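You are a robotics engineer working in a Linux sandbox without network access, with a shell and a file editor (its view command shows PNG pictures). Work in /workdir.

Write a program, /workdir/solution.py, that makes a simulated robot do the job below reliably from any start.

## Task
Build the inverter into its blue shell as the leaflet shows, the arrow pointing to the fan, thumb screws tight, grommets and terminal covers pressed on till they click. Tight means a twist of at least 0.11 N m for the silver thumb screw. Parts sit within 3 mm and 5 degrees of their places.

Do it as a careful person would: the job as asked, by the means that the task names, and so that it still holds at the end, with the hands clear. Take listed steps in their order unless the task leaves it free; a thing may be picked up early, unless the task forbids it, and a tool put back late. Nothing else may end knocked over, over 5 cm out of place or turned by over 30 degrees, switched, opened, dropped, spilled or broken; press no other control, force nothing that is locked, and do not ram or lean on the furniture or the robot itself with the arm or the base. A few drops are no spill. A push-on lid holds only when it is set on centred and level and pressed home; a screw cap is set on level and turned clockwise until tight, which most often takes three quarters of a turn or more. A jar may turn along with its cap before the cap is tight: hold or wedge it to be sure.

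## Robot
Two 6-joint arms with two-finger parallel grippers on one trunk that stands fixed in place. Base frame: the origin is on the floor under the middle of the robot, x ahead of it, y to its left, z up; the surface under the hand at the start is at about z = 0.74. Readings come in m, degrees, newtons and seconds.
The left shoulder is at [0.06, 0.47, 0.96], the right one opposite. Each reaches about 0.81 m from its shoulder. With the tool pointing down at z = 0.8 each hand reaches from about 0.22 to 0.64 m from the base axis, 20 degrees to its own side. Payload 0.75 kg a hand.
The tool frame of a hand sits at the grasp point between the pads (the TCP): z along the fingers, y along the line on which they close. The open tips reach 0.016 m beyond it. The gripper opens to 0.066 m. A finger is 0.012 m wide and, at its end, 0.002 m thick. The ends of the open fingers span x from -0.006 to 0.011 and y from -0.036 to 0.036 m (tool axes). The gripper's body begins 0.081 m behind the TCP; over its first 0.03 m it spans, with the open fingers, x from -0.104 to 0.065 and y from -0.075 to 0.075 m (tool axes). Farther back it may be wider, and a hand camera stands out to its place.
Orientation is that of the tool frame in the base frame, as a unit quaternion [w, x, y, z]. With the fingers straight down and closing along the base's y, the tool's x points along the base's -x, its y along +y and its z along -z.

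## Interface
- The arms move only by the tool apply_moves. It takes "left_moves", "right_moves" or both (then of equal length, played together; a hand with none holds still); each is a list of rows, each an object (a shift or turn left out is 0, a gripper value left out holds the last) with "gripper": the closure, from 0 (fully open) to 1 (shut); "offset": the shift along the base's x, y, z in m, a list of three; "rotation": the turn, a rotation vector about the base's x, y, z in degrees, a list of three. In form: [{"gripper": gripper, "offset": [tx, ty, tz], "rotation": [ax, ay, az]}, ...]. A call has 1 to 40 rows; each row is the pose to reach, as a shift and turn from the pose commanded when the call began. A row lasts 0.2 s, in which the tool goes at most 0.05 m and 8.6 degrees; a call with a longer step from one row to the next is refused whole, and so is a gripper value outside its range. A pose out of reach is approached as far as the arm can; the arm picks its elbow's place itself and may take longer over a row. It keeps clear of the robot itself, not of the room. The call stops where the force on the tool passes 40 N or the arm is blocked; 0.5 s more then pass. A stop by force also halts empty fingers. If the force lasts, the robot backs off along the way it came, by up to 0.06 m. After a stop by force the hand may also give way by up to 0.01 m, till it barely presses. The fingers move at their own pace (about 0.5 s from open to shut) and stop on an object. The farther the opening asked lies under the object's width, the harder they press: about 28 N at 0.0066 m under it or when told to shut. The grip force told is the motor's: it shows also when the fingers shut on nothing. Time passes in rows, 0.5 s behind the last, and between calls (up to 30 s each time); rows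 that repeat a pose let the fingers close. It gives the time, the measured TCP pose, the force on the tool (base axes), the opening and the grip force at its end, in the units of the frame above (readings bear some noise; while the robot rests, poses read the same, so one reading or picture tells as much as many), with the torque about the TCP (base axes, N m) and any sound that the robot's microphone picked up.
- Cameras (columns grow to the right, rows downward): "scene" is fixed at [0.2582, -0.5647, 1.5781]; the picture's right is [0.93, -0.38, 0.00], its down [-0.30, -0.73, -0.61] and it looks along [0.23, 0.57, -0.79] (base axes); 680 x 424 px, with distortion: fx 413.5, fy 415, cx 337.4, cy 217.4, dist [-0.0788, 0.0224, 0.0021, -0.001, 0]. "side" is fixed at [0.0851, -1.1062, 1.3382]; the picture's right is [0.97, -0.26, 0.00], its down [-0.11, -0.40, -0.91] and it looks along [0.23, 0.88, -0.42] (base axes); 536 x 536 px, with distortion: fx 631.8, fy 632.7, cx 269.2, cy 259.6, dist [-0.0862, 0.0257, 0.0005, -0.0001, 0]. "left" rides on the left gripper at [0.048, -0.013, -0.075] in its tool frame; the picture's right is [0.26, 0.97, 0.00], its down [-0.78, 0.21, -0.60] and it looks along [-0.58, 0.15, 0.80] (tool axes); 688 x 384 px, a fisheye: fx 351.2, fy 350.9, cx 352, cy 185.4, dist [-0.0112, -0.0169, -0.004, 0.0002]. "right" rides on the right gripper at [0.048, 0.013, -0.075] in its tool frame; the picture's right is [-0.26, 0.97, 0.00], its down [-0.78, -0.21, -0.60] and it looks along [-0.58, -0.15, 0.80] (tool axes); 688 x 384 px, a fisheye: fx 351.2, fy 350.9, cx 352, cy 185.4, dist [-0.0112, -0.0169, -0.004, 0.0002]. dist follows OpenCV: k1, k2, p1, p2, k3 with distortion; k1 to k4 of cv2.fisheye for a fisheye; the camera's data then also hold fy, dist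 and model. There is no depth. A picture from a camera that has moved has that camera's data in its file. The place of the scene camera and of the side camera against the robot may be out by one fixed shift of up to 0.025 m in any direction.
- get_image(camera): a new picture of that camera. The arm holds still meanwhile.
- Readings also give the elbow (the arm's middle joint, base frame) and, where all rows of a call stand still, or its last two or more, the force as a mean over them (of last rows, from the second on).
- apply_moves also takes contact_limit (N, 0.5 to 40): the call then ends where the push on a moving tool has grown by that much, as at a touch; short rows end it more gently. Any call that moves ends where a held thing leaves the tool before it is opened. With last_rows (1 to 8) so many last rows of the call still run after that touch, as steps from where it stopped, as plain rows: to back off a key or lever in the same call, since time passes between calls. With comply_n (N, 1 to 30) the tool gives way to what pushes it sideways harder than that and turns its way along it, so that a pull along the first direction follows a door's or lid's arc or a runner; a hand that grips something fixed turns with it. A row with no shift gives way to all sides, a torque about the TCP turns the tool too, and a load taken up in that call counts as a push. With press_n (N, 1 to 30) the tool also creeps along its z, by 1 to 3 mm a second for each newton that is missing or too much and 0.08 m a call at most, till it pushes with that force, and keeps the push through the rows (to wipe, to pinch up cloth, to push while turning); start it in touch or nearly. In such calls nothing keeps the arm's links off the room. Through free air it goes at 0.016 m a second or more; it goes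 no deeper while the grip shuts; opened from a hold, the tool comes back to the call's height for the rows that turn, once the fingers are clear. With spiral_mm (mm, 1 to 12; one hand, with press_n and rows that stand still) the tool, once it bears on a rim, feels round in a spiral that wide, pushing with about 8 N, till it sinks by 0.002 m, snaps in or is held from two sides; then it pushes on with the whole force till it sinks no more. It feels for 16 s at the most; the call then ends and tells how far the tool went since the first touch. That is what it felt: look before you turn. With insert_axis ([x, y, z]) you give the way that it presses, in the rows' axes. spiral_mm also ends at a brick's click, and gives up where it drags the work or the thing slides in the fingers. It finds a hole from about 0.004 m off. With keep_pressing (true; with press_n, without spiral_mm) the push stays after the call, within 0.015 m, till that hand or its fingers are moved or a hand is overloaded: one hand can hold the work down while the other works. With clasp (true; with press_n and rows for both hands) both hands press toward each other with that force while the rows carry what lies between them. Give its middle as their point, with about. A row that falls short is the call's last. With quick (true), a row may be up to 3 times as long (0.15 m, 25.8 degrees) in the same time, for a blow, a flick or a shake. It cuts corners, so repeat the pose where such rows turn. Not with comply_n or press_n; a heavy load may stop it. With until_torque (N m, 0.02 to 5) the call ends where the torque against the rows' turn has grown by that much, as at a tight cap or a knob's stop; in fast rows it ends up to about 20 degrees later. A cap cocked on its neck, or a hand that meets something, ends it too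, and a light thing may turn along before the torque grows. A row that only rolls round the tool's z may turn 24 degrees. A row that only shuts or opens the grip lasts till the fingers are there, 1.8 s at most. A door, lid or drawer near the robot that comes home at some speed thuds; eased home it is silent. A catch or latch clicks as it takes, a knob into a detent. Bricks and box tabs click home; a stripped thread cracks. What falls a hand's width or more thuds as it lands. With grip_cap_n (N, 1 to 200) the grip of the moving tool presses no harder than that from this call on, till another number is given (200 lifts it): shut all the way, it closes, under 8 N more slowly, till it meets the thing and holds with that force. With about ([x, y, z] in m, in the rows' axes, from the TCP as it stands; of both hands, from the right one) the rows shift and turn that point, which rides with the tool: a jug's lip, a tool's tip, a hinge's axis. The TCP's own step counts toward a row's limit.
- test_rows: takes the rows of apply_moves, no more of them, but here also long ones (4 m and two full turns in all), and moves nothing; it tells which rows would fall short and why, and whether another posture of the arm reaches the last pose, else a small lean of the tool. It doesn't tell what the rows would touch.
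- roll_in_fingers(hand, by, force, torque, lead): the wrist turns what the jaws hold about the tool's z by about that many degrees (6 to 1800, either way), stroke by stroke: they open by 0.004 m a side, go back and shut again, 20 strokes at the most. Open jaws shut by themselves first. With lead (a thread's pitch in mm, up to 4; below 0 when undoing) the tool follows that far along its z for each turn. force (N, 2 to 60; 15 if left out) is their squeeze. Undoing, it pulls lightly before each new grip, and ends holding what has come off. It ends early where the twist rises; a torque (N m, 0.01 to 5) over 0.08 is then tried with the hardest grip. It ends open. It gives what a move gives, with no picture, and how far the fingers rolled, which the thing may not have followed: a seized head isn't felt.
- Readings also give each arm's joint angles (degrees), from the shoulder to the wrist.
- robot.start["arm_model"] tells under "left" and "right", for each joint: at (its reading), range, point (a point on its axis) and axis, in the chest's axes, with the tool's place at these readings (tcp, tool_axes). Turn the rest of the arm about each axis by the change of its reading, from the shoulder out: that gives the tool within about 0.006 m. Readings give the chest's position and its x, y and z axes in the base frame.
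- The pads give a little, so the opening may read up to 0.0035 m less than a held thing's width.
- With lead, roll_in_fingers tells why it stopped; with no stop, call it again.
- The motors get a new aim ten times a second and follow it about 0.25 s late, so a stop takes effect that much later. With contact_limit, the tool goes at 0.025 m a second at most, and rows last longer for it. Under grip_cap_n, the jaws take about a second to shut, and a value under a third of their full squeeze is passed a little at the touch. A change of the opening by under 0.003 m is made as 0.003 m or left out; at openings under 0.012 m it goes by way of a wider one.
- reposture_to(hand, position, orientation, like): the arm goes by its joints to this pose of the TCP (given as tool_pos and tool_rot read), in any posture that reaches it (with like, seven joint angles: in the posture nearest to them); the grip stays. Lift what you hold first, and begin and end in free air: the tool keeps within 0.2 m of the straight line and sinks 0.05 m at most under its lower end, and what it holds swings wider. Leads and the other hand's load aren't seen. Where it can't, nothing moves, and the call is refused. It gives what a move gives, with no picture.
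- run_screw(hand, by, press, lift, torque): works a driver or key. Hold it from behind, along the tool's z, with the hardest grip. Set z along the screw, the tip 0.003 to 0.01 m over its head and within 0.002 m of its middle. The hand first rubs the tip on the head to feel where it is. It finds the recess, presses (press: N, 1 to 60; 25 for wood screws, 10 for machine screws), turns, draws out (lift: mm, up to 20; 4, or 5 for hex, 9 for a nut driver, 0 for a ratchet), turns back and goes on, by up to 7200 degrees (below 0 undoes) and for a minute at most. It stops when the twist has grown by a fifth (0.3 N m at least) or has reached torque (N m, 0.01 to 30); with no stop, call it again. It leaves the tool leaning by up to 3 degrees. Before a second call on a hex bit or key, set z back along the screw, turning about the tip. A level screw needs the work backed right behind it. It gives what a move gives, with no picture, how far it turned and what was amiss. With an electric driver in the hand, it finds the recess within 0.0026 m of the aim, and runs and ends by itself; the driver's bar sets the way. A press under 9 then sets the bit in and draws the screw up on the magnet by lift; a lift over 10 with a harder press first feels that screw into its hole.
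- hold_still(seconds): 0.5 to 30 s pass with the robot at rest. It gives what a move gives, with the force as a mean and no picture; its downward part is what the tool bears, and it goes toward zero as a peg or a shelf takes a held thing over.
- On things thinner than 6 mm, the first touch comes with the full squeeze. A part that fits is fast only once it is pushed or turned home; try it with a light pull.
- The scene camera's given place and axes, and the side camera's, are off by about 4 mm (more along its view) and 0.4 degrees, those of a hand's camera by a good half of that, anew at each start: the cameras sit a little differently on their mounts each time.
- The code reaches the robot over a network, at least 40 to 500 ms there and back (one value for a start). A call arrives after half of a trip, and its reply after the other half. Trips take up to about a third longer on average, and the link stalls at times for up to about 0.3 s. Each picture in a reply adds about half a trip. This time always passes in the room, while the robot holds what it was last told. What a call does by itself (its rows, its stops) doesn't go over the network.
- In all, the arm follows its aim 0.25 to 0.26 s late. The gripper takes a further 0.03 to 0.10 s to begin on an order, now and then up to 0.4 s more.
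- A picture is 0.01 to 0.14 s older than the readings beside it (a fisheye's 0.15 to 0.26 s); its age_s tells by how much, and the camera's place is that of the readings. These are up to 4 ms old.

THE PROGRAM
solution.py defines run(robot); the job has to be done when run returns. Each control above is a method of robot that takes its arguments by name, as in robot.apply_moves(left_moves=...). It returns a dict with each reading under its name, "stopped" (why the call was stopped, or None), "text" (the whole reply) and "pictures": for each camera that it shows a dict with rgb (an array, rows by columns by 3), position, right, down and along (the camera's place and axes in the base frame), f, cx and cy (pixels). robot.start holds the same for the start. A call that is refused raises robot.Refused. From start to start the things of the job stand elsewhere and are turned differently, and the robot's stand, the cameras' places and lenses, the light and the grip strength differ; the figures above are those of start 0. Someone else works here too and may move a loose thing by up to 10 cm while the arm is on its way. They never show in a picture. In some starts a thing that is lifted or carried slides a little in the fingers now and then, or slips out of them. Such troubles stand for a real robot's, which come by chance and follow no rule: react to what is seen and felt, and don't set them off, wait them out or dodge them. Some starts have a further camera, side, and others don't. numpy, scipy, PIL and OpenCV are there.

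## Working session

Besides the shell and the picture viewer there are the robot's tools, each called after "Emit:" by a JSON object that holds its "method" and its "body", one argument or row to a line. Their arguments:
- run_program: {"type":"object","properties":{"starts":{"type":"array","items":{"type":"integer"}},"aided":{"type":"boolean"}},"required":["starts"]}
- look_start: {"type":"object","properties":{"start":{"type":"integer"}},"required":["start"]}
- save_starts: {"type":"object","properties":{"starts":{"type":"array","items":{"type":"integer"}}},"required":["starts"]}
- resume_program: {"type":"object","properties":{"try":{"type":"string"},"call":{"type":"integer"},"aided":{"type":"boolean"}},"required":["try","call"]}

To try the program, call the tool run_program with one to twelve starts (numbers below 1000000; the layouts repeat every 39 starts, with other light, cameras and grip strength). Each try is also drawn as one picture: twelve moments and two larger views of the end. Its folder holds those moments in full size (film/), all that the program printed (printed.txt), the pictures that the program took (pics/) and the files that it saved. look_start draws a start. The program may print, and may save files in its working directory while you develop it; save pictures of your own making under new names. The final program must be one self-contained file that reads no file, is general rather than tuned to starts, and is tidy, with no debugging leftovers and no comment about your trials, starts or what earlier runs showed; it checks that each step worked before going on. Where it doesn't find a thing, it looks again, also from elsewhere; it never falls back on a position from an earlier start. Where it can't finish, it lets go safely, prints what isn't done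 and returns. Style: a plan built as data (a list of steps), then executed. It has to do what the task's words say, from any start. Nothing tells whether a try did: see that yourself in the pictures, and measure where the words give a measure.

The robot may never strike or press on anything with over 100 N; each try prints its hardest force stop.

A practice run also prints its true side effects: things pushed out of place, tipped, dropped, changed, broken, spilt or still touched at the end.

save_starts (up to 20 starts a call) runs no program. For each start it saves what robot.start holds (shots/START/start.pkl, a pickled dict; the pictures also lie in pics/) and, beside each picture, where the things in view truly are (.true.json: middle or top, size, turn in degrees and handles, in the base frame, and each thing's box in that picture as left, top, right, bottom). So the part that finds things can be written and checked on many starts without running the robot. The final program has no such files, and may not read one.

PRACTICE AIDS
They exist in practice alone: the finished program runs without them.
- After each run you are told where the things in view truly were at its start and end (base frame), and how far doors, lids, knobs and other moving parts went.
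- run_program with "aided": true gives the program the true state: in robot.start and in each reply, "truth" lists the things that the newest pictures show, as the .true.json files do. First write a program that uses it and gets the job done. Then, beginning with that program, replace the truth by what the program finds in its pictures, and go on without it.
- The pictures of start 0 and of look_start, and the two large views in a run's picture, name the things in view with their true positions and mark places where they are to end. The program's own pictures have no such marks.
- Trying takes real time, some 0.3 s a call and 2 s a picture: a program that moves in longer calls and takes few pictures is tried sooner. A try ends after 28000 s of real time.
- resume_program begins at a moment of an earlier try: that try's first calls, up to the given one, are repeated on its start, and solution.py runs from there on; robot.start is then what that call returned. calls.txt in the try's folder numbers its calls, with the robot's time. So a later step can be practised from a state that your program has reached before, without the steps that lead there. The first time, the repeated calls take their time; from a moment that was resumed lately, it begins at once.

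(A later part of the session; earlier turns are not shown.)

```bash
cd /workdir && cat src/e_parts.py src/g_world.py
```

```text
# ---------------------------------------------------------------- the hand (tool frame, mm)

FINGER_TRAVEL = 66.0


def finger(side, gap, drawn=True):
    corners = [(9, 0, 16), (-0.9, 0, 16), (9, 1.8, 16), (-0.9, 1.8, 16),
               (20, 4.9, -40), (-19.7, 4.9, -40), (21.6, 21, -40), (-5, 21, -40)]
    return Solid([(x, side * (gap / 2 + y), z) for x, y, z in corners], "black", crease=179, drawn=drawn)


def knuckle(side, gap):
    y = side * (gap / 2 + np.array([6.0, 25.0]))
    root = [(x, side * (gap / 2 + b), z) for x, b, z in
            [(20, 4.9, -38), (-19.5, 4.7, -38), (21.6, 20.6, -38), (-5, 21, -38),
             (23, 6, -55), (-26, 6, -55), (23, 27, -55), (-8, 27, -55),
             (24, 7, -81), (-26, 8, -81), (24, 33, -81), (-8, 33, -81)]]
    return [Solid(root, "black", drawn=False),
            lathe((23, 0, -54), [(y[0], 8.5), (y[1], 9.8)], "black", axis=1, sides=12, drawn=False)]


@cache
def fingers(gap):
    """The two fingers at an opening in mm."""
    return Shape([finger(1, gap), finger(-1, gap)] + knuckle(1, gap) + knuckle(-1, gap), 1.0)


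HAND_BODY = Shape([box((-35, 35), (-80, 80), (-115, -76), "black"), box((25, 70), (-30, 30), (-105, -65), "black"),
                   box((-110, -30), (-30, 30), (-145, -88), "black"), box((-48, 48), (-45, 45), (-245, -115), "black")], 5.0)
HAND_BULK = np.array([(-0.11, 0, -0.116, 1), (0.05, 0, -0.085, 1), (0, 0.06, -0.095, 1), (0, -0.06, -0.095, 1), (0, 0, -0.22, 1)]).T
DECK = Shape([box((-100, 189), (-700, 700), (768, 830), "black")]
             + [lathe((60, y, 0), [(830, 110), (905, 110), (1000, 70)], "black", sides=8) for y in (470, -470)], 10.0)


# ---------------------------------------------------------------- the parts (own frames, mm)

CORNERS = list(itertools.product((1, -1), repeat=2))


def lower_shell():
    """Origin under the middle; the arrow lies on the flange at -y and points to -x."""
    solids = [box((-118, 118), (-46, 46), (0, 2), "blue"), box((-48.1, 8.3), (-68.1, -51.8), (8.5, 8.6), "yellow")]
    for a in (1, -1):
        solids += [box((-118, 118), (a * 43, a * 46), (0, 29.6), "blue"), box((-95, 95), (a * 46, a * 72), (0, 8.5), "blue"),
                   box((-85, 85), (a * 36.2, a * 43), (0, 4.9), "blue"), box((a * 85, a * 87.7), (-43, 43), (0, 10.1), "blue")]
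    for a, b in CORNERS:
        solids += [lathe((a * 101, b * 37.5, 0), [(2, 4.27), (58.8, 4.27)], "any", sides=12),
                   lathe((a * 101, b * 37.5, 0), [(58.8, 4.27), (59, 4.27)], "brass", sides=12),
                   lathe((a * 101, b * 37.5, 0), [(59, 2.0), (59.1, 2.0)], "any", sides=12),
                   lathe((a * 70, b * 61, 0), [(8.5, 4.0), (8.6, 4.0)], "any", sides=12),
                   box((a * 115.5, a * 118), (b * 39.9, b * 43), (0, 29.6), "blue"),
                   box((a * 107.7, a * 110.3), (b * 39.9, b * 43), (0, 29.6), "blue")]
    return Shape(solids, 2.0)


def upper_shell():
    solids = [box((-118, 118), (-46, 46), (28.9, 30.9), "blue")]
    solids += [box((-118, 118), (a * 43, a * 46), (0, 28.9), "blue") for a in (1, -1)]
    solids += [box((-73, 73), (y - 0.8, y + 0.8), (30.9, 42), "blue") for y in (-20, -12, -4, 4, 12, 20)]
    solids += [lathe((a * 101, b * 37.5, 0), [(30.9, 2.6), (31, 2.6)], "any", sides=12) for a, b in CORNERS]
    return Shape(solids, 2.0)


def fan_end():
    """Origin in the middle of the plate's lower edge; +y is inward, the red terminal at +x."""
    solids = [box((-42.5, 42.5), (-1, 1), (0, 55), "black"), box((-19.4, 19.4), (1, 14.4), (5, 42.3), "black"),
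              lathe((0, 0, 22), [(-2.2, 18), (-1, 18)], "any", axis=1, sides=12, drawn=False)]
    for x, paint in ((27.1, "red"), (-27.1, "black")):
        solids += [lathe((x, 0, 42), [(-1, 7.1), (-22.5, 6.8), (-24, 5.3)], paint, axis=1, sides=16, crease=60),
                   lathe((x, 0, 42), [(1, 4.3), (8.8, 4.3)], "brass", axis=1, sides=8, crease=60)]
    return Shape(solids, 1.5)


def outlet_end():
    """Origin in the middle of the plate's lower edge; +y is inward."""
    return Shape([box((-42.5, 42.5), (-1, 1), (0, 55), "black"), box((-33.1, 20.1), (-5.5, -1), (2.7, 49.1), "black"),
                  box((-30.8, -9.4), (1, 18.6), (5.3, 45.9), "black"), box((-3.7, 17.6), (1, 18.6), (5.3, 45.9), "black"),
                  box((22.6, 30), (-4.4, -1), (28.5, 45.4), "red"), box((22.1, 30.5), (1, 5.9), (28.5, 45.4), "black")], 1.5)


def circuit_board():
    """Origin on the bench under the middle; the heat sink is at -x, +y."""
    solids = [box((-84, 84), (-41.1, 41.1), (1.5, 3.1), "green"), box((-54.9, 10.9), (18.85, 40.8), (27.3, 47.5), "white"),
              box((-54.9, 10.9), (18.85, 22), (3.1, 27.3), "white", drawn=False),
              box((-44.4, -0.7), (-10.3, 4), (47.1, 47.4), "yellow"), box((-44.1, -1), (-10.3, 4), (3.1, 47.1), "black", drawn=False),
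              box((-44.4, -44.1), (-10.3, 4), (7, 47.4), "yellow"), box((-1, -0.7), (-10.3, 4), (7, 47.4), "yellow"),
              box((-35.4, -9.7), (-17.3, 12), (10, 39.4), "any", drawn=False), box((16, 74), (-41, -36), (3.1, 22), "any", drawn=False),
              lathe((74.5, -15.7, 21.9), [(-7.4, 14.2), (-3.4, 18.2), (3.4, 18.2), (7.4, 14.2)], "copper", axis=0, sides=14, crease=90),
              box((55.7, 78.9), (5, 13.8), (3.1, 23.4), "red")]
    for x, y, radius, top in ((4, -31.1, 7, 38.3), (-66.3, -17.5, 5.7, 29.5), (-66.3, -0.2, 5.7, 29.5)):
        solids += [lathe((x, y, 0), [(3.1, radius + 0.6), (top - 0.1, radius + 0.6)], "black", sides=12, drawn=False),
                   lathe((x, y, 0), [(top - 0.1, radius), (top, radius)], "white", sides=12)]
    return Shape(solids, 2.0)


def liner():
    return Shape([box((-83.5, 83.5), (-34, 34), (0, 1), "pale")]
                 + [box((-83.5, 83.5), (a * 33.2, a * 34), (1, 4), "pale") for a in (1, -1)], 2.0)


def pad():
    return Shape([box((-30, 30), (-10, 10), (-1.5, 1.5), "pink")], 1.5)


def grommet():
    """Origin in the middle of the head, the peg along -z. So it is with the screw and the covers."""
    return Shape([lathe((0, 0, 0), [(-4.3, 7.5), (4.3, 7.5)], "black"), lathe((0, 0, 0), [(-12.7, 3.6), (-4.3, 3.6)], "black", sides=12),
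                  lathe((0, 0, 0), [(4.3, 3.05), (4.5, 3.05)], "brass", sides=16)], 1.0)


def screw():
    return Shape([lathe((0, 0, 0), [(-4.5, 7.4), (4.5, 7.4)], "silver"), lathe((0, 0, 0), [(-7.5, 3.5), (-4.5, 3.5)], "silver", sides=12),
                  lathe((0, 0, 0), [(-17.5, 1.5), (-7.5, 1.5)], "silver", sides=12)], 0.7)


def cover(paint):
    return Shape([lathe((0, 0, 0), [(-9.5, 9.4), (9.5, 9.4)], paint)], 1.0)


# ---------------------------------------------------------------- what else is on the bench

def strip():
    """The wooden strip along x, with four small holes and four large ones."""
    return Shape([box((-136, 136), (-13, 13), (0, 14), "wood")]
                 + [lathe((x, 0, 0), [(14, r), (14.1, r)], "any", sides=12) for x, r in STRIP_HOLES], 3.0)


STRIP_HOLES = [(x, 4.5 if x > 0 else 2.5) for x in range(-119, 120, 34)]


def rack():
    """The rack in which the two ends stand, along x, at y = 37.5 and -37.5."""
    return Shape([box((-48, 48), (-67, 67), (0, 3), "wood")]
                 + [box((a * 40.5, a * 46), (b * 32.5, b * 42.5), (3, 16), "wood") for a, b in CORNERS], 3.0)


def stand():
    """The stand of the liner (at y = -35) and the pad (at y = 50)."""
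    return Shape([box((-50, 50), (-70, 70), (0, 3), "wood"), box((-44, 44), (-55, -15), (3, 15), "wood", drawn=False)]
                 + [box((a * 12, a * 20), (44, 56), (3, 16), "wood") for a in (1, -1)], 3.0)


def leaflet():
    """The room that the leaflet takes up. Origin in the middle of its foot; it leans back towards +x."""
    return Shape([Solid([(x, y, z) for x, z in ((-10, 0), (140, 270), (200, 0)) for y in (-232, 232)], "any")], 8.0)


# ---------------------------------------------------------------- how things may rest and be held

Rest = namedtuple("Rest", "T lying turns rise lean")  # turns: yaws worth trying; rise, lean: doubt in mm, degrees
Grasp = namedtuple("Grasp", "T width opening cost weight", defaults=[0])  # T: the tool's pose on the part; width (0: unknown), opening in mm
PINCH = np.array([4, 0, 16]) * MM  # the middle of the fingertips' ends, in the tool frame
TILTS = (0, 15, -15, 30, -30)


@dataclass(eq=False)
class Kind:
    """A sort of thing. It is put down in its first rest; a match counts from the score `sure`, a fit from the cover `least`.

    It looks the same from `sides` sides about its z, and with `faces` = 2 also upside down.
    `marks` (some places, their half width, their paint) tell one end from the other where the outline does not.
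    `face` is all that can be trusted of a shiny thing seen end on, whose sides mirror what is round it.
    `fallen` are further rests, into which it gets only by a fall.
    """
    name: str
    shape: Shape
    rests: list
    sure: float
    grasps: list = ()
    count: int = 1
    sides: int = 1
    faces: int = 1
    marks: tuple = None
    pokes: list = ()
    least: float = 0.4
    face: Face = None
    fallen: tuple = ()

    @property
    def small(self):
        return self.shape.radius < 0.02

    @property
    def rise(self):
        """How far it is lifted straight up before it may go another way."""
        return 0.014 if self.small else 0.028

    @cached_property
    def rough_grasps(self):
        """Grasps across a round thing that lies on its side, in any direction. They are only good for putting it elsewhere."""
        grasps = []
        for angle, aside in itertools.product(range(0, 360, 15), (0, 3, -3)):
            closing, across = turn(Z, angle)[:3, :2].T
            centre = 0 if abs(closing[1]) < 0.75 else -self.shape.middle[2] / MM
            grasps += pinches(centre * Y + aside * across, (closing,), 0, 5, (0, 25, -25, 42, -42, 55, -55),
                              self.shape.radius * 1.7 / MM + abs(centre) + 2, abs(aside) / 6, True)
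        return [g._replace(T=turn(X, -90) @ g.T) for g in grasps]

    def alike(self, T, lying=False):
        """The poses in which it looks as it does in T. A round thing that lies is held by its level diameter only."""
        return np.vstack([spins(T @ turn(X, 180 * k), 2 if lying and self.small else self.sides) for k in range(self.faces)])


def resting(tip, height, turns, rise=0.3, lean=0.15):
    return Rest(shift(z=height * MM) @ turn(X, tip), 30 < tip < 150, turns, rise, lean)


def pinches(point, closings, width, depth, tilts=TILTS, spare=12, cost=0.0, shallow=False):
    """Grasps of a spot `width` mm across, at tilts about the closing line, the fingertips `depth` mm past the spot.

    With `shallow`, no corner of a tilted fingertip goes deeper than that.
    """
    grasps = []
    for y, tilt in itertools.product(closings, tilts):
        past = (depth - 5 * abs(np.sin(np.radians(tilt)))) / np.cos(np.radians(tilt)) if shallow else depth
        T = pose(np.array(point) * MM, np.c_[np.cross(y, -Z), y, -Z]) @ turn(Y, tilt) @ pose(past * MM * Z - PINCH)
        grasps.append(Grasp(T, width, min(width + spare, FINGER_TRAVEL), cost))
    return grasps


def lifting(weight, grasps):
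    """Grasps that have to bear a weight (kg) which counts."""
    return [g._replace(weight=weight) for g in grasps]


def pokes(top, tilts):
    """Poses in which the shut fingertips bear on the middle of a round part's end, `top` mm up its z."""
    ways = [turn(X, 180) @ turn(axis, tilt) for tilt in tilts for axis in (X, Y) if (axis is Y or 0 < tilt <= 60)]
    return [Grasp(shift(z=top * MM) @ R @ pose(np.sign(R[2, :3].round(3)) * (5, 1.8, 0) * MM - PINCH), 0, 0, 0) for R in ways]


def plate_pinches(y, width, height):
    return pinches((0, y, height), (Y, -Y), width, 0, (0, 10, -10, 20, -20, 30, -30, 40, -40), 14)


def wall_pinches(x, y, cost):
    return pinches((x, y, 29.6), (Y, -Y), 3, 17, cost=cost)


TWIRL = Grasp(turn(X, 180) @ shift(-0.0013, 0, -0.0108), 14.8, 28, 0)  # a thumb screw from above, on the axis of the wrist
LOWER = Kind("lower shell", lower_shell(), [resting(0, 0, 44)], 0.35,
             lifting(0.27, wall_pinches(0, 44.5, 0) + wall_pinches(0, -44.5, 0) + wall_pinches(-27, -44.5, 0.3) + wall_pinches(36, 44.5, 0.5)),
             marks=([(-20, -60, 8.6)], 14, "yellow"))
UPPER = Kind("upper shell", upper_shell(), [resting(0, 0, 44)], 0.35, lifting(0.1, pinches((0, 0, 42), (Y,), 41.6, 8, spare=14)), sides=2)
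BOARD = Kind("circuit board", circuit_board(), [resting(0, 0, 36)], 0.1,
             lifting(0.2, pinches((-22.5, -3.2, 47.4), (X, -X), 43.7, 17)), least=0.25)
LINER = Kind("liner", liner(), [resting(0, 0, 36, 6, 0.5), resting(0, 16, 36, 6, 0.5)], 0.4,
             [g for x in (0, -30, 30) for tilt in (0, 15, -15)
              for g in pinches((x, 33.6, 4), (Y, -Y), 0.8, 3.5, (tilt,), 11, abs(x) / 60 + abs(tilt) / 10, True)], sides=2)
PAD = Kind("thermal pad", pad(),
           [resting(0, 1.5, 24, 3, 6), resting(0, 17.5, 24, 2, 3), resting(45, 11, 24, 3, 12), resting(80, 13, 24, 3, 12)], 0.25,
           pinches((0, 0, 1.5), (Y,), 20, 3.4, shallow=True)
           + pinches((0, 0, 0), (X,), 60, 1.2, TILTS + (45, -45), cost=1.0, shallow=True)
           + pinches((0, 0, 0), (X,), 60, 2, (60, -60, 75, -75, 90, -90), cost=2.0), sides=2, faces=2)
FAN = Kind("fan end", fan_end(), [resting(0, 3, 24, 1, 2)], 0.35, plate_pinches(6.1, 16.6, 30), least=0.3)
OUTLET = Kind("outlet end", outlet_end(), [resting(0, 3, 24, 1, 2)], 0.3, plate_pinches(6.55, 24.1, 32), least=0.3)
GROMMET = Kind("grommet", grommet(), [resting(0, 12.7, 1, 2.5, 1), resting(80, 7.5, 16, 1.5, 15)], 0.3,
               pinches((0, 0, 0), (X,), 15, 3, TILTS + (45, -45, 60, -60, 80, -80, 110, -110, 135, -135), 10), count=4, sides=24,
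               pokes=pokes(4.3, (0, 20, -20, 35, -35)), fallen=(resting(180, 4.3, 1),))
SCREW = Kind("thumb screw", screw(), [resting(90, 7.4, 24, 0.3, 1), resting(0, 21, 1, 0.7, 4), resting(90, 21.4, 24, 0.5, 5)], 0.42,
             pinches((0, 0, 0), (X,), 14.8, 3, (20, 35, -35, 45, -45, 55, -55, 70, -70, 90, -90, 110, -110, 125, -125, 140, -140), 10)
             + pinches((0, 0, 0), (X,), 14.8, 3, (0,), 10, cost=0.8),
             count=4, sides=24, least=0.3, face=Face(7.15, 4.5))
RED_COVER, BLACK_COVER = (Kind(paint + " cover", cover(paint), [resting(0, 9.5, 1), resting(90, 9.4, 12)], 0.4,
                               pinches((0, 0, 1), (X,), 18.8, 3, (0, 20, -20, 35, -35, 45, -45, 50, -50, 55, -55, 80, -80)), sides=24,
                               pokes=pokes(9.5, (20, -20, 40, -40, 60, -60)), face=Face(9.3, 9.5))
                          for paint in ("red", "black"))
STRIP = Kind("strip", strip(), [resting(0, 0, 72)], 0.3, marks=([(x, 0, 14) for x, _ in STRIP_HOLES[:4]], 5, "wood"))
RACK = Kind("rack", rack(), [resting(0, 0, 36)], 0.1)
STAND = Kind("stand", stand(), [resting(0, 0, 36)], 0.1)


# ---------------------------------------------------------------- what is known of where things are

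class Belief:
    """The joint covariance of the errors of all frames (an extended Kalman filter)."""

    def __init__(self):
        self.frames, self.P = [], np.zeros((0, 0))

    def learn(self, slope, before, change, after):
        """Take in that a twist with this slope and the covariance `before` was found to be `change`, within `after`."""
        gain = self.P @ slope.T @ np.linalg.inv(before)
        self.P = self.P - gain @ (before - after) @ gain.T
        self.P = (self.P + self.P.T) / 2
        for frame, step in zip(self.frames, (gain @ change).reshape(-1, 6)):
            frame.correct(step)


class Frame:
    """An uncertain pose `T` in a parent frame, or in the base frame. Its error is a twist in its own axes."""

    def __init__(self, belief, parent, T, spread):
        self.belief, self.parent, self.T = belief, parent, T
        self.slot = slice(len(belief.P), len(belief.P) + 6)
        belief.frames.append(self)
        belief.P = block_diag(belief.P, spread)

    @property
    def pose(self):
        return self.parent.pose @ self.T if self.parent else self.T

    def slope(self, against=None):
        """How the errors of all frames show in this one's pose, or in its pose against another frame."""
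        H = adjoint(inv(self.T)) @ self.parent.slope() if self.parent else np.zeros((6, len(self.belief.P)))
        H[:, self.slot] += np.eye(6)
        return H - adjoint(inv(self.pose) @ against.pose) @ against.slope() if against else H

    def spread(self, against=None):
        H = self.slope(against)
        return H @ self.belief.P @ H.T

    def correct(self, step):
        self.T = self.T @ untwist(step)

    def loosen(self, spread, kept=1.0):
        """Let the frame have moved by `spread`, keeping only a share of its earlier error."""
        P = self.belief.P
        P[self.slot] *= kept
        P[:, self.slot] *= kept
        P[self.slot, self.slot] += spread

    def put(self, parent, T, spread):
        self.parent, self.T = parent, T
        self.loosen(spread, 0.0)

    def attach(self, parent):
        """From now on ride with another frame."""
        A = np.eye(len(self.belief.P))
        A[self.slot] = self.slope(parent)
        self.belief.P = A @ self.belief.P @ A.T
        self.T = inv(parent.pose) @ self.pose if parent else self.pose
        self.parent = parent


class Joints(Frame):
    """The tool's pose by the joints' readings `q`, each of which is off by an unknown `offset`."""

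    def __init__(self, belief, chain, q):
        super().__init__(belief, None, None, np.diag(np.array([1.0, 0.5, 0.7, 2.5, 1.2, 2.5]) ** 2))
        self.chain, self.q, self.offset = chain, q, np.zeros(6)

    @property
    def pose(self):
        return self.chain.forward(self.q + self.offset)

    def slope(self, against=None):
        H = np.zeros((6, len(self.belief.P)))
        H[:, self.slot] = adjoint(pose(R=self.pose[:3, :3].T)) @ self.chain.jacobian(self.q + self.offset)
        return H

    def correct(self, step):
        self.offset = self.offset + step


class Thing(Frame):
    """`rest` tells how a thing lies while it is loose, `seat` where in the case it has been built in; `haunts` are places where it was."""

    def __init__(self, belief, kind):
        super().__init__(belief, None, shift(z=-1), doubt(0, 0))
        self.kind, self.shape, self.name = kind, kind.shape, kind.name
        self.rest = self.seat = None
        self.haunts, self.facing = [], np.zeros(3)
        self.watched = True

    @property
    def lost(self):
        return self.rest is None and self.parent is None

    @property
    def middle(self):
        return apply(self.pose, self.shape.middle)

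    def leeway(self, mm, degrees):
        """A covariance in the thing's own axes from spreads along and about the base's axes."""
        spread = carried(pose(R=self.pose[:3, :3].T), doubt(mm, degrees))
        if self.kind.small:
            spread[5], spread[:, 5] = 0, 0
        return spread

    def play(self):
        """How far a touch may have shifted the thing."""
        if self.parent:
            return doubt([0.5, 0.5, 1.5], [2, 2, 0]) if self.kind.small else doubt([1.5, 1.5, 0.7], [1.2, 0.7, 1])
        return self.leeway([6, 6, self.rest.rise / 2], [self.rest.lean / 2, self.rest.lean / 2, 10 if self.kind.small else 3])

    def lie(self, T, rest, mm, degrees):
        """Take the thing to rest about here, give or take a shift on the bench and a turn about the vertical."""
        self.parent, self.T, self.rest = None, T, rest
        self.loosen(self.leeway([mm, mm, rest.rise], [rest.lean, rest.lean, degrees]), 0.0)

    def lose(self):
        self.haunts, self.facing, self.rest, self.seat = self.haunts + [self.middle], self.pose[:3, 0], None, None
        self.put(None, shift(z=-1), doubt(0, 0))

    def respin(self, S):
        """Turn the thing's frame by a turn under which it looks the same."""
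        P, A = self.belief.P, adjoint(inv(S))
        P[self.slot] = A @ P[self.slot]
        P[:, self.slot] = P[:, self.slot] @ A.T
        self.T = self.T @ S


def measure(view, frame, shape, hidden_by=(), least=0.4, floor=doubt(0.15, 0.12), jolt=None):
    """Fit a shape where its frame is believed to be, and learn from the fit if that is a good one.

    `jolt` is a covariance by which the frame may have moved unnoticed. Returns the fit, and whether it was believed.
    """
    view.T = view.frame.pose
    guess, slope = frame.pose, frame.slope(view.frame)
    spread = slope @ frame.belief.P @ slope.T + floor
    points, depth = shape.corners[::max(1, len(shape.corners) // 24)], 0
    if isinstance(shape, Face):  # a rim's size is not seen well enough to tell how far away it is
        ray = np.r_[unit(apply(inv(guess), view.T[:3, 3]) - shape.middle), 0, 0, 0]
        depth = np.outer(ray, ray) * 0.005 ** 2
        spread = spread + depth

    def fit_within(spread):
        sway = np.sqrt([np.trace(carried(shift(*-p), spread - depth)[:3, :3]) for p in points])
        pixels = np.median(sway * view.f[0] / np.linalg.norm(apply(guess, points) - view.T[:3, 3], axis=1))
        return fit_shape(view, shape, guess, spread, [r for r in (40, 28, 20, 14, 10) if r < 2.5 * pixels] + [6, 4, 2, 2], hidden_by)

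    def surprise(fit):
        change = twist(inv(guess) @ fit.T)
        return change @ np.linalg.solve(spread, change)

    fit = fit_within(spread)
    if jolt is not None and (fit.cover < 0.85 or surprise(fit) > 14):
        other = fit_within(spread + jolt)
        if other.cover > max(least, fit.cover + (-0.03 if surprise(fit) > 14 else 0.08)) and other.seen > 0.7 * fit.seen:
            frame.loosen(jolt)
            fit, spread = other, spread + jolt
    believed = fit.cover >= least and fit.seen >= 12 and surprise(fit) < 30
    if believed:
        frame.belief.learn(slope, spread, twist(inv(guess) @ fit.T), fit.spread)
        view.T = view.frame.pose
    return fit, believed
```

```bash
cd /workdir && cat src/j_find.py src/k_survey.py
```

```text
# ---------------------------------------------------------------- finding things in pictures

Match = namedtuple("Match", "score gain T rest level")  # level: how high over the bench the thing's support is
TELLING = ("yellow", "red", "copper", "brass")


def by_height(scenery):
    """The corners of each solid of some scenery, the lowest first."""
    return sorted((apply(T, solid.corners) for shape, T in scenery for solid in shape.solids), key=lambda corners: corners[:, 2].max())


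class Chart:
    """A grid on a level of the base frame, onto which pictures are laid as if seen from above.

    `ground` is how high over the bench the support of what is looked for lies.
    """

    def __init__(self, centre, half, step, ground=0.0):
        self.step, self.level, self.ground = step, centre[2], ground
        x, y = (c + step * np.arange(-round(h / step), round(h / step) + 1) for c, h in zip(centre, np.ones(2) * half))
        self.points = np.stack([*np.meshgrid(x, y, indexing="ij"), np.full((len(x), len(y)), centre[2])], -1).astype(np.float32)

    def cells(self, points):
        return (points[..., :2] - self.points[0, 0, :2]) / self.step

    def lay(self, view, hidden=(), rim=3 * MM):
        """Where the grid falls in a picture, and what each cell is worth: less from afar, nothing where a `hidden` shape covers or shades it."""
        eye, uv, tops = view.T[:3, 3], view.project(self.points), np.full(self.points.shape[:2], -1, np.float32)
        height = eye[2] - self.level
        for corners in by_height(hidden):
            rays = np.vstack([corners, corners * (1, 1, 0) + TABLE * Z]) - eye
            self.fill(tops, eye - rays * height / np.minimum(rays[:, 2:], -0.03), corners[:, 2].max() - TABLE)
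        free = cv2.dilate(tops, np.ones((2 * round(rim / self.step) + 1,) * 2)) < self.ground - MM
        return uv, np.float32(view.sample(view.clear, uv) * free * (height ** 2 / ((self.points - eye) ** 2).sum(axis=-1)) ** 2)

    def fill(self, image, points, value):
        cv2.fillConvexPoly(image, cv2.convexHull(self.cells(points)[:, ::-1].round().astype(np.int32)), value)

    def drape(self, scenery):
        """Raise the grid by the height of the scenery, where that is broad enough to bear a part."""
        heights, broad = np.zeros(self.points.shape[:2], np.float32), np.ones((1 + 2 * round(4 * MM / self.step),) * 2)
        for corners in by_height(scenery):
            self.fill(heights, corners, corners[:, 2].max() - TABLE)
        self.ground = cv2.morphologyEx(cv2.morphologyEx(heights, cv2.MORPH_CLOSE, broad), cv2.MORPH_OPEN, broad)
        self.points[..., 2] += self.ground

    def blur(self, image, width):
        return cv2.GaussianBlur(image, (0, 0), width / self.step)

    def share(self, views, paint, hidden=()):
        """How much of each cell has a paint, over all pictures."""
        total = weight = np.float32(0)
        for view in views:
            uv, worth = self.lay(view, hidden)
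            if worth.max() > 0.05:
                total, weight = total + worth * view.sample(view.shows(paint), uv) / 255, weight + worth
        return total / (weight + 0.05) + np.zeros(self.points.shape[:2], np.float32)

    def peaks(self, image, apart, count):
        """The places of the highest values."""
        image, found = image.copy(), []
        for _ in range(count):
            i, j = np.unravel_index(image.argmax(), image.shape)
            if image[i, j] > 0.05:
                found.append(self.points[i, j].astype(float))
                cv2.circle(image, (int(j), int(i)), round(apart / self.step), 0, -1)
        return found


def evidence(view, paint, uv):
    """For (1) or against (-1) a paint at some pixels. Bare bench speaks against it most."""
    like, bench = (view.sample(view.shows(p), uv) / np.float32(255) for p in (paint, "bench"))
    return like - (1 - like) * (0.25 + 0.75 * bench)


def match(views, shape, rests, at, hidden=(), level=0.0):
    """The resting pose near a point in which a shape best explains the best few pictures, or None."""
    step = float(np.clip(shape.radius / 18, 0.8 * MM, 5 * MM))
    margin = round((0.45 * shape.radius + 4 * MM) / step)
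    chart = Chart(at, 1.25 * shape.radius + margin * step, step, level)
    inner = (slice(margin, -margin),) * 2
    laid = [(view, *chart.lay(view, hidden, 0)) for view in views if norm(view.T[:3, 3] - at) < 0.45]
    laid = [(view.T[:3, 3], worth, {p: worth * evidence(view, p, uv) for p in set(shape.paints) - {"", "any"}})
            for view, uv, worth in sorted(laid, key=lambda one: -one[2][inner].sum())[:3]]
    points, best = chart.points[inner], None
    for rest in rests if laid else ():
        for T in spins(np.eye(4), rest.turns):
            T = shift(at[0], at[1], TABLE + level) @ T @ rest.T
            T[:2, 3] += at[:2] - apply(T, shape.middle)[:2]
            gain, most = 0, 0
            for eye, worth, votes in laid:
                solid = shape.cast(apply(inv(T), eye), unit(points.reshape(-1, 3) - eye) @ T[:3, :3])[1]
                paints = shape.paints[solid].reshape(points.shape[:2])
                stencils = {p: np.float32(paints == p) * (3 if p in TELLING and p != shape.paints[0] else 1) for p in votes}
                own = sum(cv2.matchTemplate(votes[p], stencils[p], cv2.TM_CCORR) for p in votes)
                gain = gain + (own + 3 * cv2.dilate(own, np.ones((2 * round(1.6 * MM / step) + 1,) * 2))) / 4
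                most = most + cv2.matchTemplate(worth + np.float32(0.05), sum(stencils.values()), cv2.TM_CCORR)
            i, j = np.unravel_index(gain.argmax(), gain.shape)
            if best is None or gain[i, j] * step ** 2 > best.gain:
                best = Match(gain[i, j] / most[i, j], gain[i, j] * step ** 2, shift((i - margin) * step, (j - margin) * step) @ T, rest, level)
    return best


def without_lines(image, length):
    """An image less the straight streaks in it that are at least so many cells long."""
    streaks, half = 0, length // 2
    for angle in np.radians(np.arange(0, 180, 12)):
        end = np.round(half * np.array([np.cos(angle), np.sin(angle)])).astype(int)
        line = cv2.line(np.zeros((2 * half + 1,) * 2, np.uint8), (half - end).tolist(), (half + end).tolist(), 1)
        streaks = np.maximum(streaks, cv2.morphologyEx(image, cv2.MORPH_OPEN, line))
    return image - streaks


def search(views, kind, centre, half, hidden=(), count=1, supports=()):
    """The best matches for a kind of thing within an area, on the bench or else on top of `supports`; the best first."""
    size, height, found = kind.shape.radius, TABLE + apply(kind.rests[0].T, kind.shape.middle)[2], []
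    chart = Chart(np.r_[centre[:2], height], half, np.clip(size / 8, 1.5 * MM, 6 * MM))
    chart.drape(supports)
    share = chart.blur(chart.share(views, kind.shape.paints[0], hidden) * (chart.ground > 0 if supports else 1), size / 8)
    if kind.small:
        share = without_lines(share, round(3.5 * size / chart.step))
    share = chart.blur(cv2.morphologyEx(share, cv2.MORPH_OPEN, np.ones((1 + round(7 * MM / chart.step),) * 2)), size / 3)
    spots = chart.peaks(share, 1.2 * size, count + 1 + 3 * (size < 0.04))
    matches = [match(views, kind.shape, kind.rests, spot, hidden, round(spot[2] - height, 4)) for spot in spots]
    for one in sorted(filter(None, matches), key=lambda m: -m.gain * max(m.score, 0)):
        if all(norm((one.T - other.T)[:2, 3]) > 0.9 * size for other in found):
            found.append(one)
    return found


def largest_patch(mask):
    count, labels, stats, _ = cv2.connectedComponentsWithStats(np.uint8(mask))
    return labels == 1 + stats[1:, cv2.CC_STAT_AREA].argmax() if count > 1 else None


def find_bounds(views):
    """Where the bench ends, as a flat shape of what lies round it, and where the leaflet stands; each with its pose."""
    chart = Chart((0.52, 0, TABLE), (0.38, 0.75), 4 * MM)
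    top = largest_patch(cv2.morphologyEx(np.uint8(chart.share(views, "bench") > 0.5), cv2.MORPH_OPEN, np.ones((4, 4))))
    if top is None:
        raise Trouble("the bench is not to be seen")
    x, y = (np.where(top, chart.points[..., k], np.nan) / MM for k in (0, 1))
    near = np.percentile(np.nanmin(x[:, top.any(axis=0)], axis=0), 25)
    rows = y[top.any(axis=1)][3:90]
    right, left = np.percentile(np.nanmin(rows, axis=1), 8), np.percentile(np.nanmax(rows, axis=1), 85)
    bounds = [(Shape([box(*sides, (-1, 0), "any") for sides in (
        ((0, near), (-900, 900)), ((0, 1000), (-900, right)), ((0, 1000), (left, 900)))], 20.0), shift(z=TABLE))]
    paper = (chart.share(views, "paper", bounds) > 0.4) & (chart.points[..., 0] > near * MM + 0.3)
    paper = largest_patch(cv2.morphologyEx(np.uint8(paper), cv2.MORPH_CLOSE, np.ones((5, 5))))
    if paper is not None and paper.sum() > 100:
        corners = cv2.approxPolyDP(cv2.convexHull(chart.points[paper][:, :2].copy()), 0.012, True)[:, 0]
        sides = [(a, b) for a, b in zip(corners, np.roll(corners, -1, axis=0)) if abs(wrap(heading(b - a) + 90)) < 30]
        for a, b in sorted(sides, key=lambda side: -norm(side[1] - side[0]))[:1]:
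            bounds.append((leaflet(), flat(*(a + b) / 2, heading(b - a) + 90)))
    return bounds


# ---------------------------------------------------------------- looking over the bench

TOUR = [(0.28, 0.46), (0.28, 0.26), (0.28, 0.06), (0.47, 0.06), (0.47, 0.26), (0.47, 0.46), (0.65, 0.4), (0.65, 0.22), (0.63, 0.04)]
HOLDERS = {RACK: FAN, STAND: LINER}
WHOLE_BENCH = (0.48, 0.0), (0.31, 0.58)


def calibrate(cell):
    """Find how each camera sits on its hand, and park the arms."""
    for arm in cell.arms:
        seen = arm.sight_fingers(cell.robot.start["pictures"][arm.side])
        arm.swing_to(PARKED)
        if not (seen or arm.sight_fingers(arm.picture())):
            raise Trouble("the %s camera does not show its fingers" % arm.side)


def tour(cell):
    """Pictures of the whole bench, from each hand over its own half."""
    views = []
    for arm, (x, y) in itertools.product(cell.arms, TOUR):
        with suppress(Blind):
            views.append(cell.look_at((x, -y * arm.chain.sense, TABLE), 0.25, arms=[arm]))
    return views


def revisit(cell, views, things):
    """Measure things in earlier pictures, which also tells better where those were taken from."""
    present = [arm.reply for arm in cell.arms]
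    for view in views:
        view.arm.read(view.reply)
        cell.measure_in(view, things)
    for arm, reply in zip(cell.arms, present):
        arm.read(reply)
    for view in views:
        view.T = view.arm.chain.forward(view.q + view.arm.joints.offset) @ view.arm.camera.T


def supports(cell, kind):
    """The large things on which a kind of thing would show if it had fallen there."""
    paint = kind.shape.paints[0]
    return [t for t in cell.things if not (t.lost or t.kind.small or paint in t.shape.paints)
            and (paint != "silver" or t.shape.paints[0] in ("blue", "wood")) or not t.watched]


def known(cell, kind, atop=False):
    """What is not to be mistaken for a kind of thing: all that has been found, but for what it may lie on, and what is round the bench."""
    holder = STRIP if kind.small else {LINER: STAND, PAD: STAND, FAN: RACK, OUTLET: RACK}.get(kind)
    beyond = [(shape, shift(x=-0.014) @ T) for shape, T in cell.bounds[:1] if kind not in (LOWER, UPPER)]
    return cell.scenery(supports(cell, kind) if atop else cell.all(holder))[:-1] + beyond


def oriented(views, thing, T):
    """A pose or its reverse, whichever the pictures show the thing's marks for; if they do not, as it was facing before."""
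    def marks(T):
        places, half, paint = thing.kind.marks
        return sum(Chart(p, half * MM, MM).share(views, paint).mean() for p in apply(T, np.array(places) * MM)) + 0.02 * T[:3, 0] @ thing.facing

    return max(spins(T, 2), key=marks) if thing.kind.marks else T


def likeliest(views, shape, rests, spot, hidden, level):
    """The match for a thing whose paint does not tell how it lies. Of each rest's match and its reverse, the edges tell the true one."""
    def cover(one):
        spread = carried(pose(R=one.T[:3, :3].T), doubt([2.5, 2.5, one.rest.rise], [one.rest.lean, one.rest.lean, 6]))
        return sum(fit_shape(view, shape, one.T, spread, (20, 14, 10, 6, 4, 2, 2)).cover for view in views) + one.score / 2

    found = list(filter(None, (match(views, shape, [rest], spot, hidden, level) for rest in rests)))
    reverses = [one._replace(T=pose(one.T[:3, 3], turn(Z, 180)[:3, :3] @ one.T[:3, :3])) for one in found if one.rest.lying]
    return max(found + reverses, key=cover, default=None)


def inspect(cell, thing, kind, spot, level):
    """Look closely whether a lost thing lies at a spot, and how; from another side too if one picture leaves doubt."""
    views, rests, strip = [], [*kind.rests, *kind.fallen * bool(thing.haunts)], cell.one(STRIP)
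    vague = thing.kind is PAD or len(rests) > len(kind.rests)
    if thing.kind is SCREW and strip.shape.depth(apply(inv(strip.pose), [np.r_[spot[:2], TABLE + 0.007]]))[0] < 0:
        rests, level = SCREW.rests[1:], 0
    with suppress(Blind):
        while len(views) < 2:
            views.append(cell.look_at(spot, 0.14 + 0.8 * kind.shape.radius, unlike=views[0] if views else None))
            found = (likeliest if vague else match)(views, kind.shape, rests, spot, known(cell, thing.kind, level > 0), level)
            if found is None or found.score < kind.sure or vague and len(views) == 1:
                continue
            thing.lie(oriented(views, thing, found.T), found.rest, 2, 10)
            if level or thing.haunts and not kind.small and thing.kind is not LOWER:
                thing.loosen(thing.leeway([0, 0, 4], [5, 5, 0]))
            cell.measure_in(views[-1], cell.riders(thing), [thing])
            doubtful = len(views) == 1 and found.score < 0.65
            if max([fit.cover for fit in views[-1].fits.values()], default=0) > kind.least + (0.3 if doubtful else 0.1):
                return
            thing.lose()
            thing.haunts.pop()


def find(cell, views, kind, centre, half):
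    """Look for the lost things of a kind in an area of some pictures, then on top of other things. Tells whether all have been found."""
    lost = [t for t in cell.all(kind) if t.lost]
    whole = replace(kind, shape=joined(cell.riders(lost[0])), rests=kind.rests[:1] if kind is SCREW else kind.rests)
    for atop in (False, True):
        below = [(t.shape, t.pose) for t in supports(cell, kind) if atop]
        for found in search(views, whole, centre, half, known(cell, kind, atop), len(lost), below) if lost else ():
            if lost and found.score > kind.sure / 2:
                inspect(cell, lost[0], whole, apply(found.T, kind.shape.middle), found.level)
                lost = [t for t in lost if t.lost]
    return not lost


def seek(cell, thing):
    """Find a lost thing again: near where it last was, or else anywhere on the bench. Tells whether it was found."""
    views = []
    for spot in [np.r_[haunt[:2], TABLE] for haunt in thing.haunts[:-3:-1]]:
        for k in range(2):
            with suppress(Blind):
                views.append(cell.look_at(spot, 0.26, unlike=views[-1] if k and views else None))
                if find(cell, views, thing.kind, spot, 0.13):
                    return True
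    return find(cell, views + tour(cell), thing.kind, *WHOLE_BENCH)


def make_out(cell, views, thing):
    """Find a large thing in some pictures; a holder, under what it holds."""
    held = [t.middle for t in cell.all(HOLDERS.get(thing.kind))]
    for found in search(views, thing.kind, *((held[0], 0.08) if held else WHOLE_BENCH), known(cell, thing.kind))[:1]:
        if found.score > thing.kind.sure:
            T = min(spins(found.T, 2), key=lambda T: apply(inv(T), held[0])[1]) if held else oriented(views, thing, found.T)
            thing.lie(T, found.rest, 10, 5)


def survey(cell):
    """Find all things: the large ones, by which the cameras are placed, then the small ones."""
    views = tour(cell)
    for kinds in ((LOWER, UPPER, LINER), (BOARD, FAN, OUTLET, RACK, STAND, STRIP)):
        cell.bounds = find_bounds(views)
        things = [cell.add(kind) for kind in kinds]
        for thing in filter(lambda thing: thing.lost, things * 2):
            make_out(cell, views, thing)
        revisit(cell, views, things)
        for thing in things:
            if not (thing.lost or thing.kind in HOLDERS or any(thing in view.fits for view in views)):
                thing.lose()
    for thing in filter(lambda thing: thing.lost, cell.things):
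        with suppress(Trouble):
            if thing.kind in HOLDERS:
                make_out(cell, views, thing)
            elif not find(cell, views, thing.kind, *WHOLE_BENCH):
                seek(cell, thing)
    for kind in (PAD, RED_COVER, BLACK_COVER, GROMMET, SCREW):
        for _ in range(kind.count):
            cell.add(kind)
        with suppress(Trouble):
            find(cell, views, kind, *WHOLE_BENCH)
```

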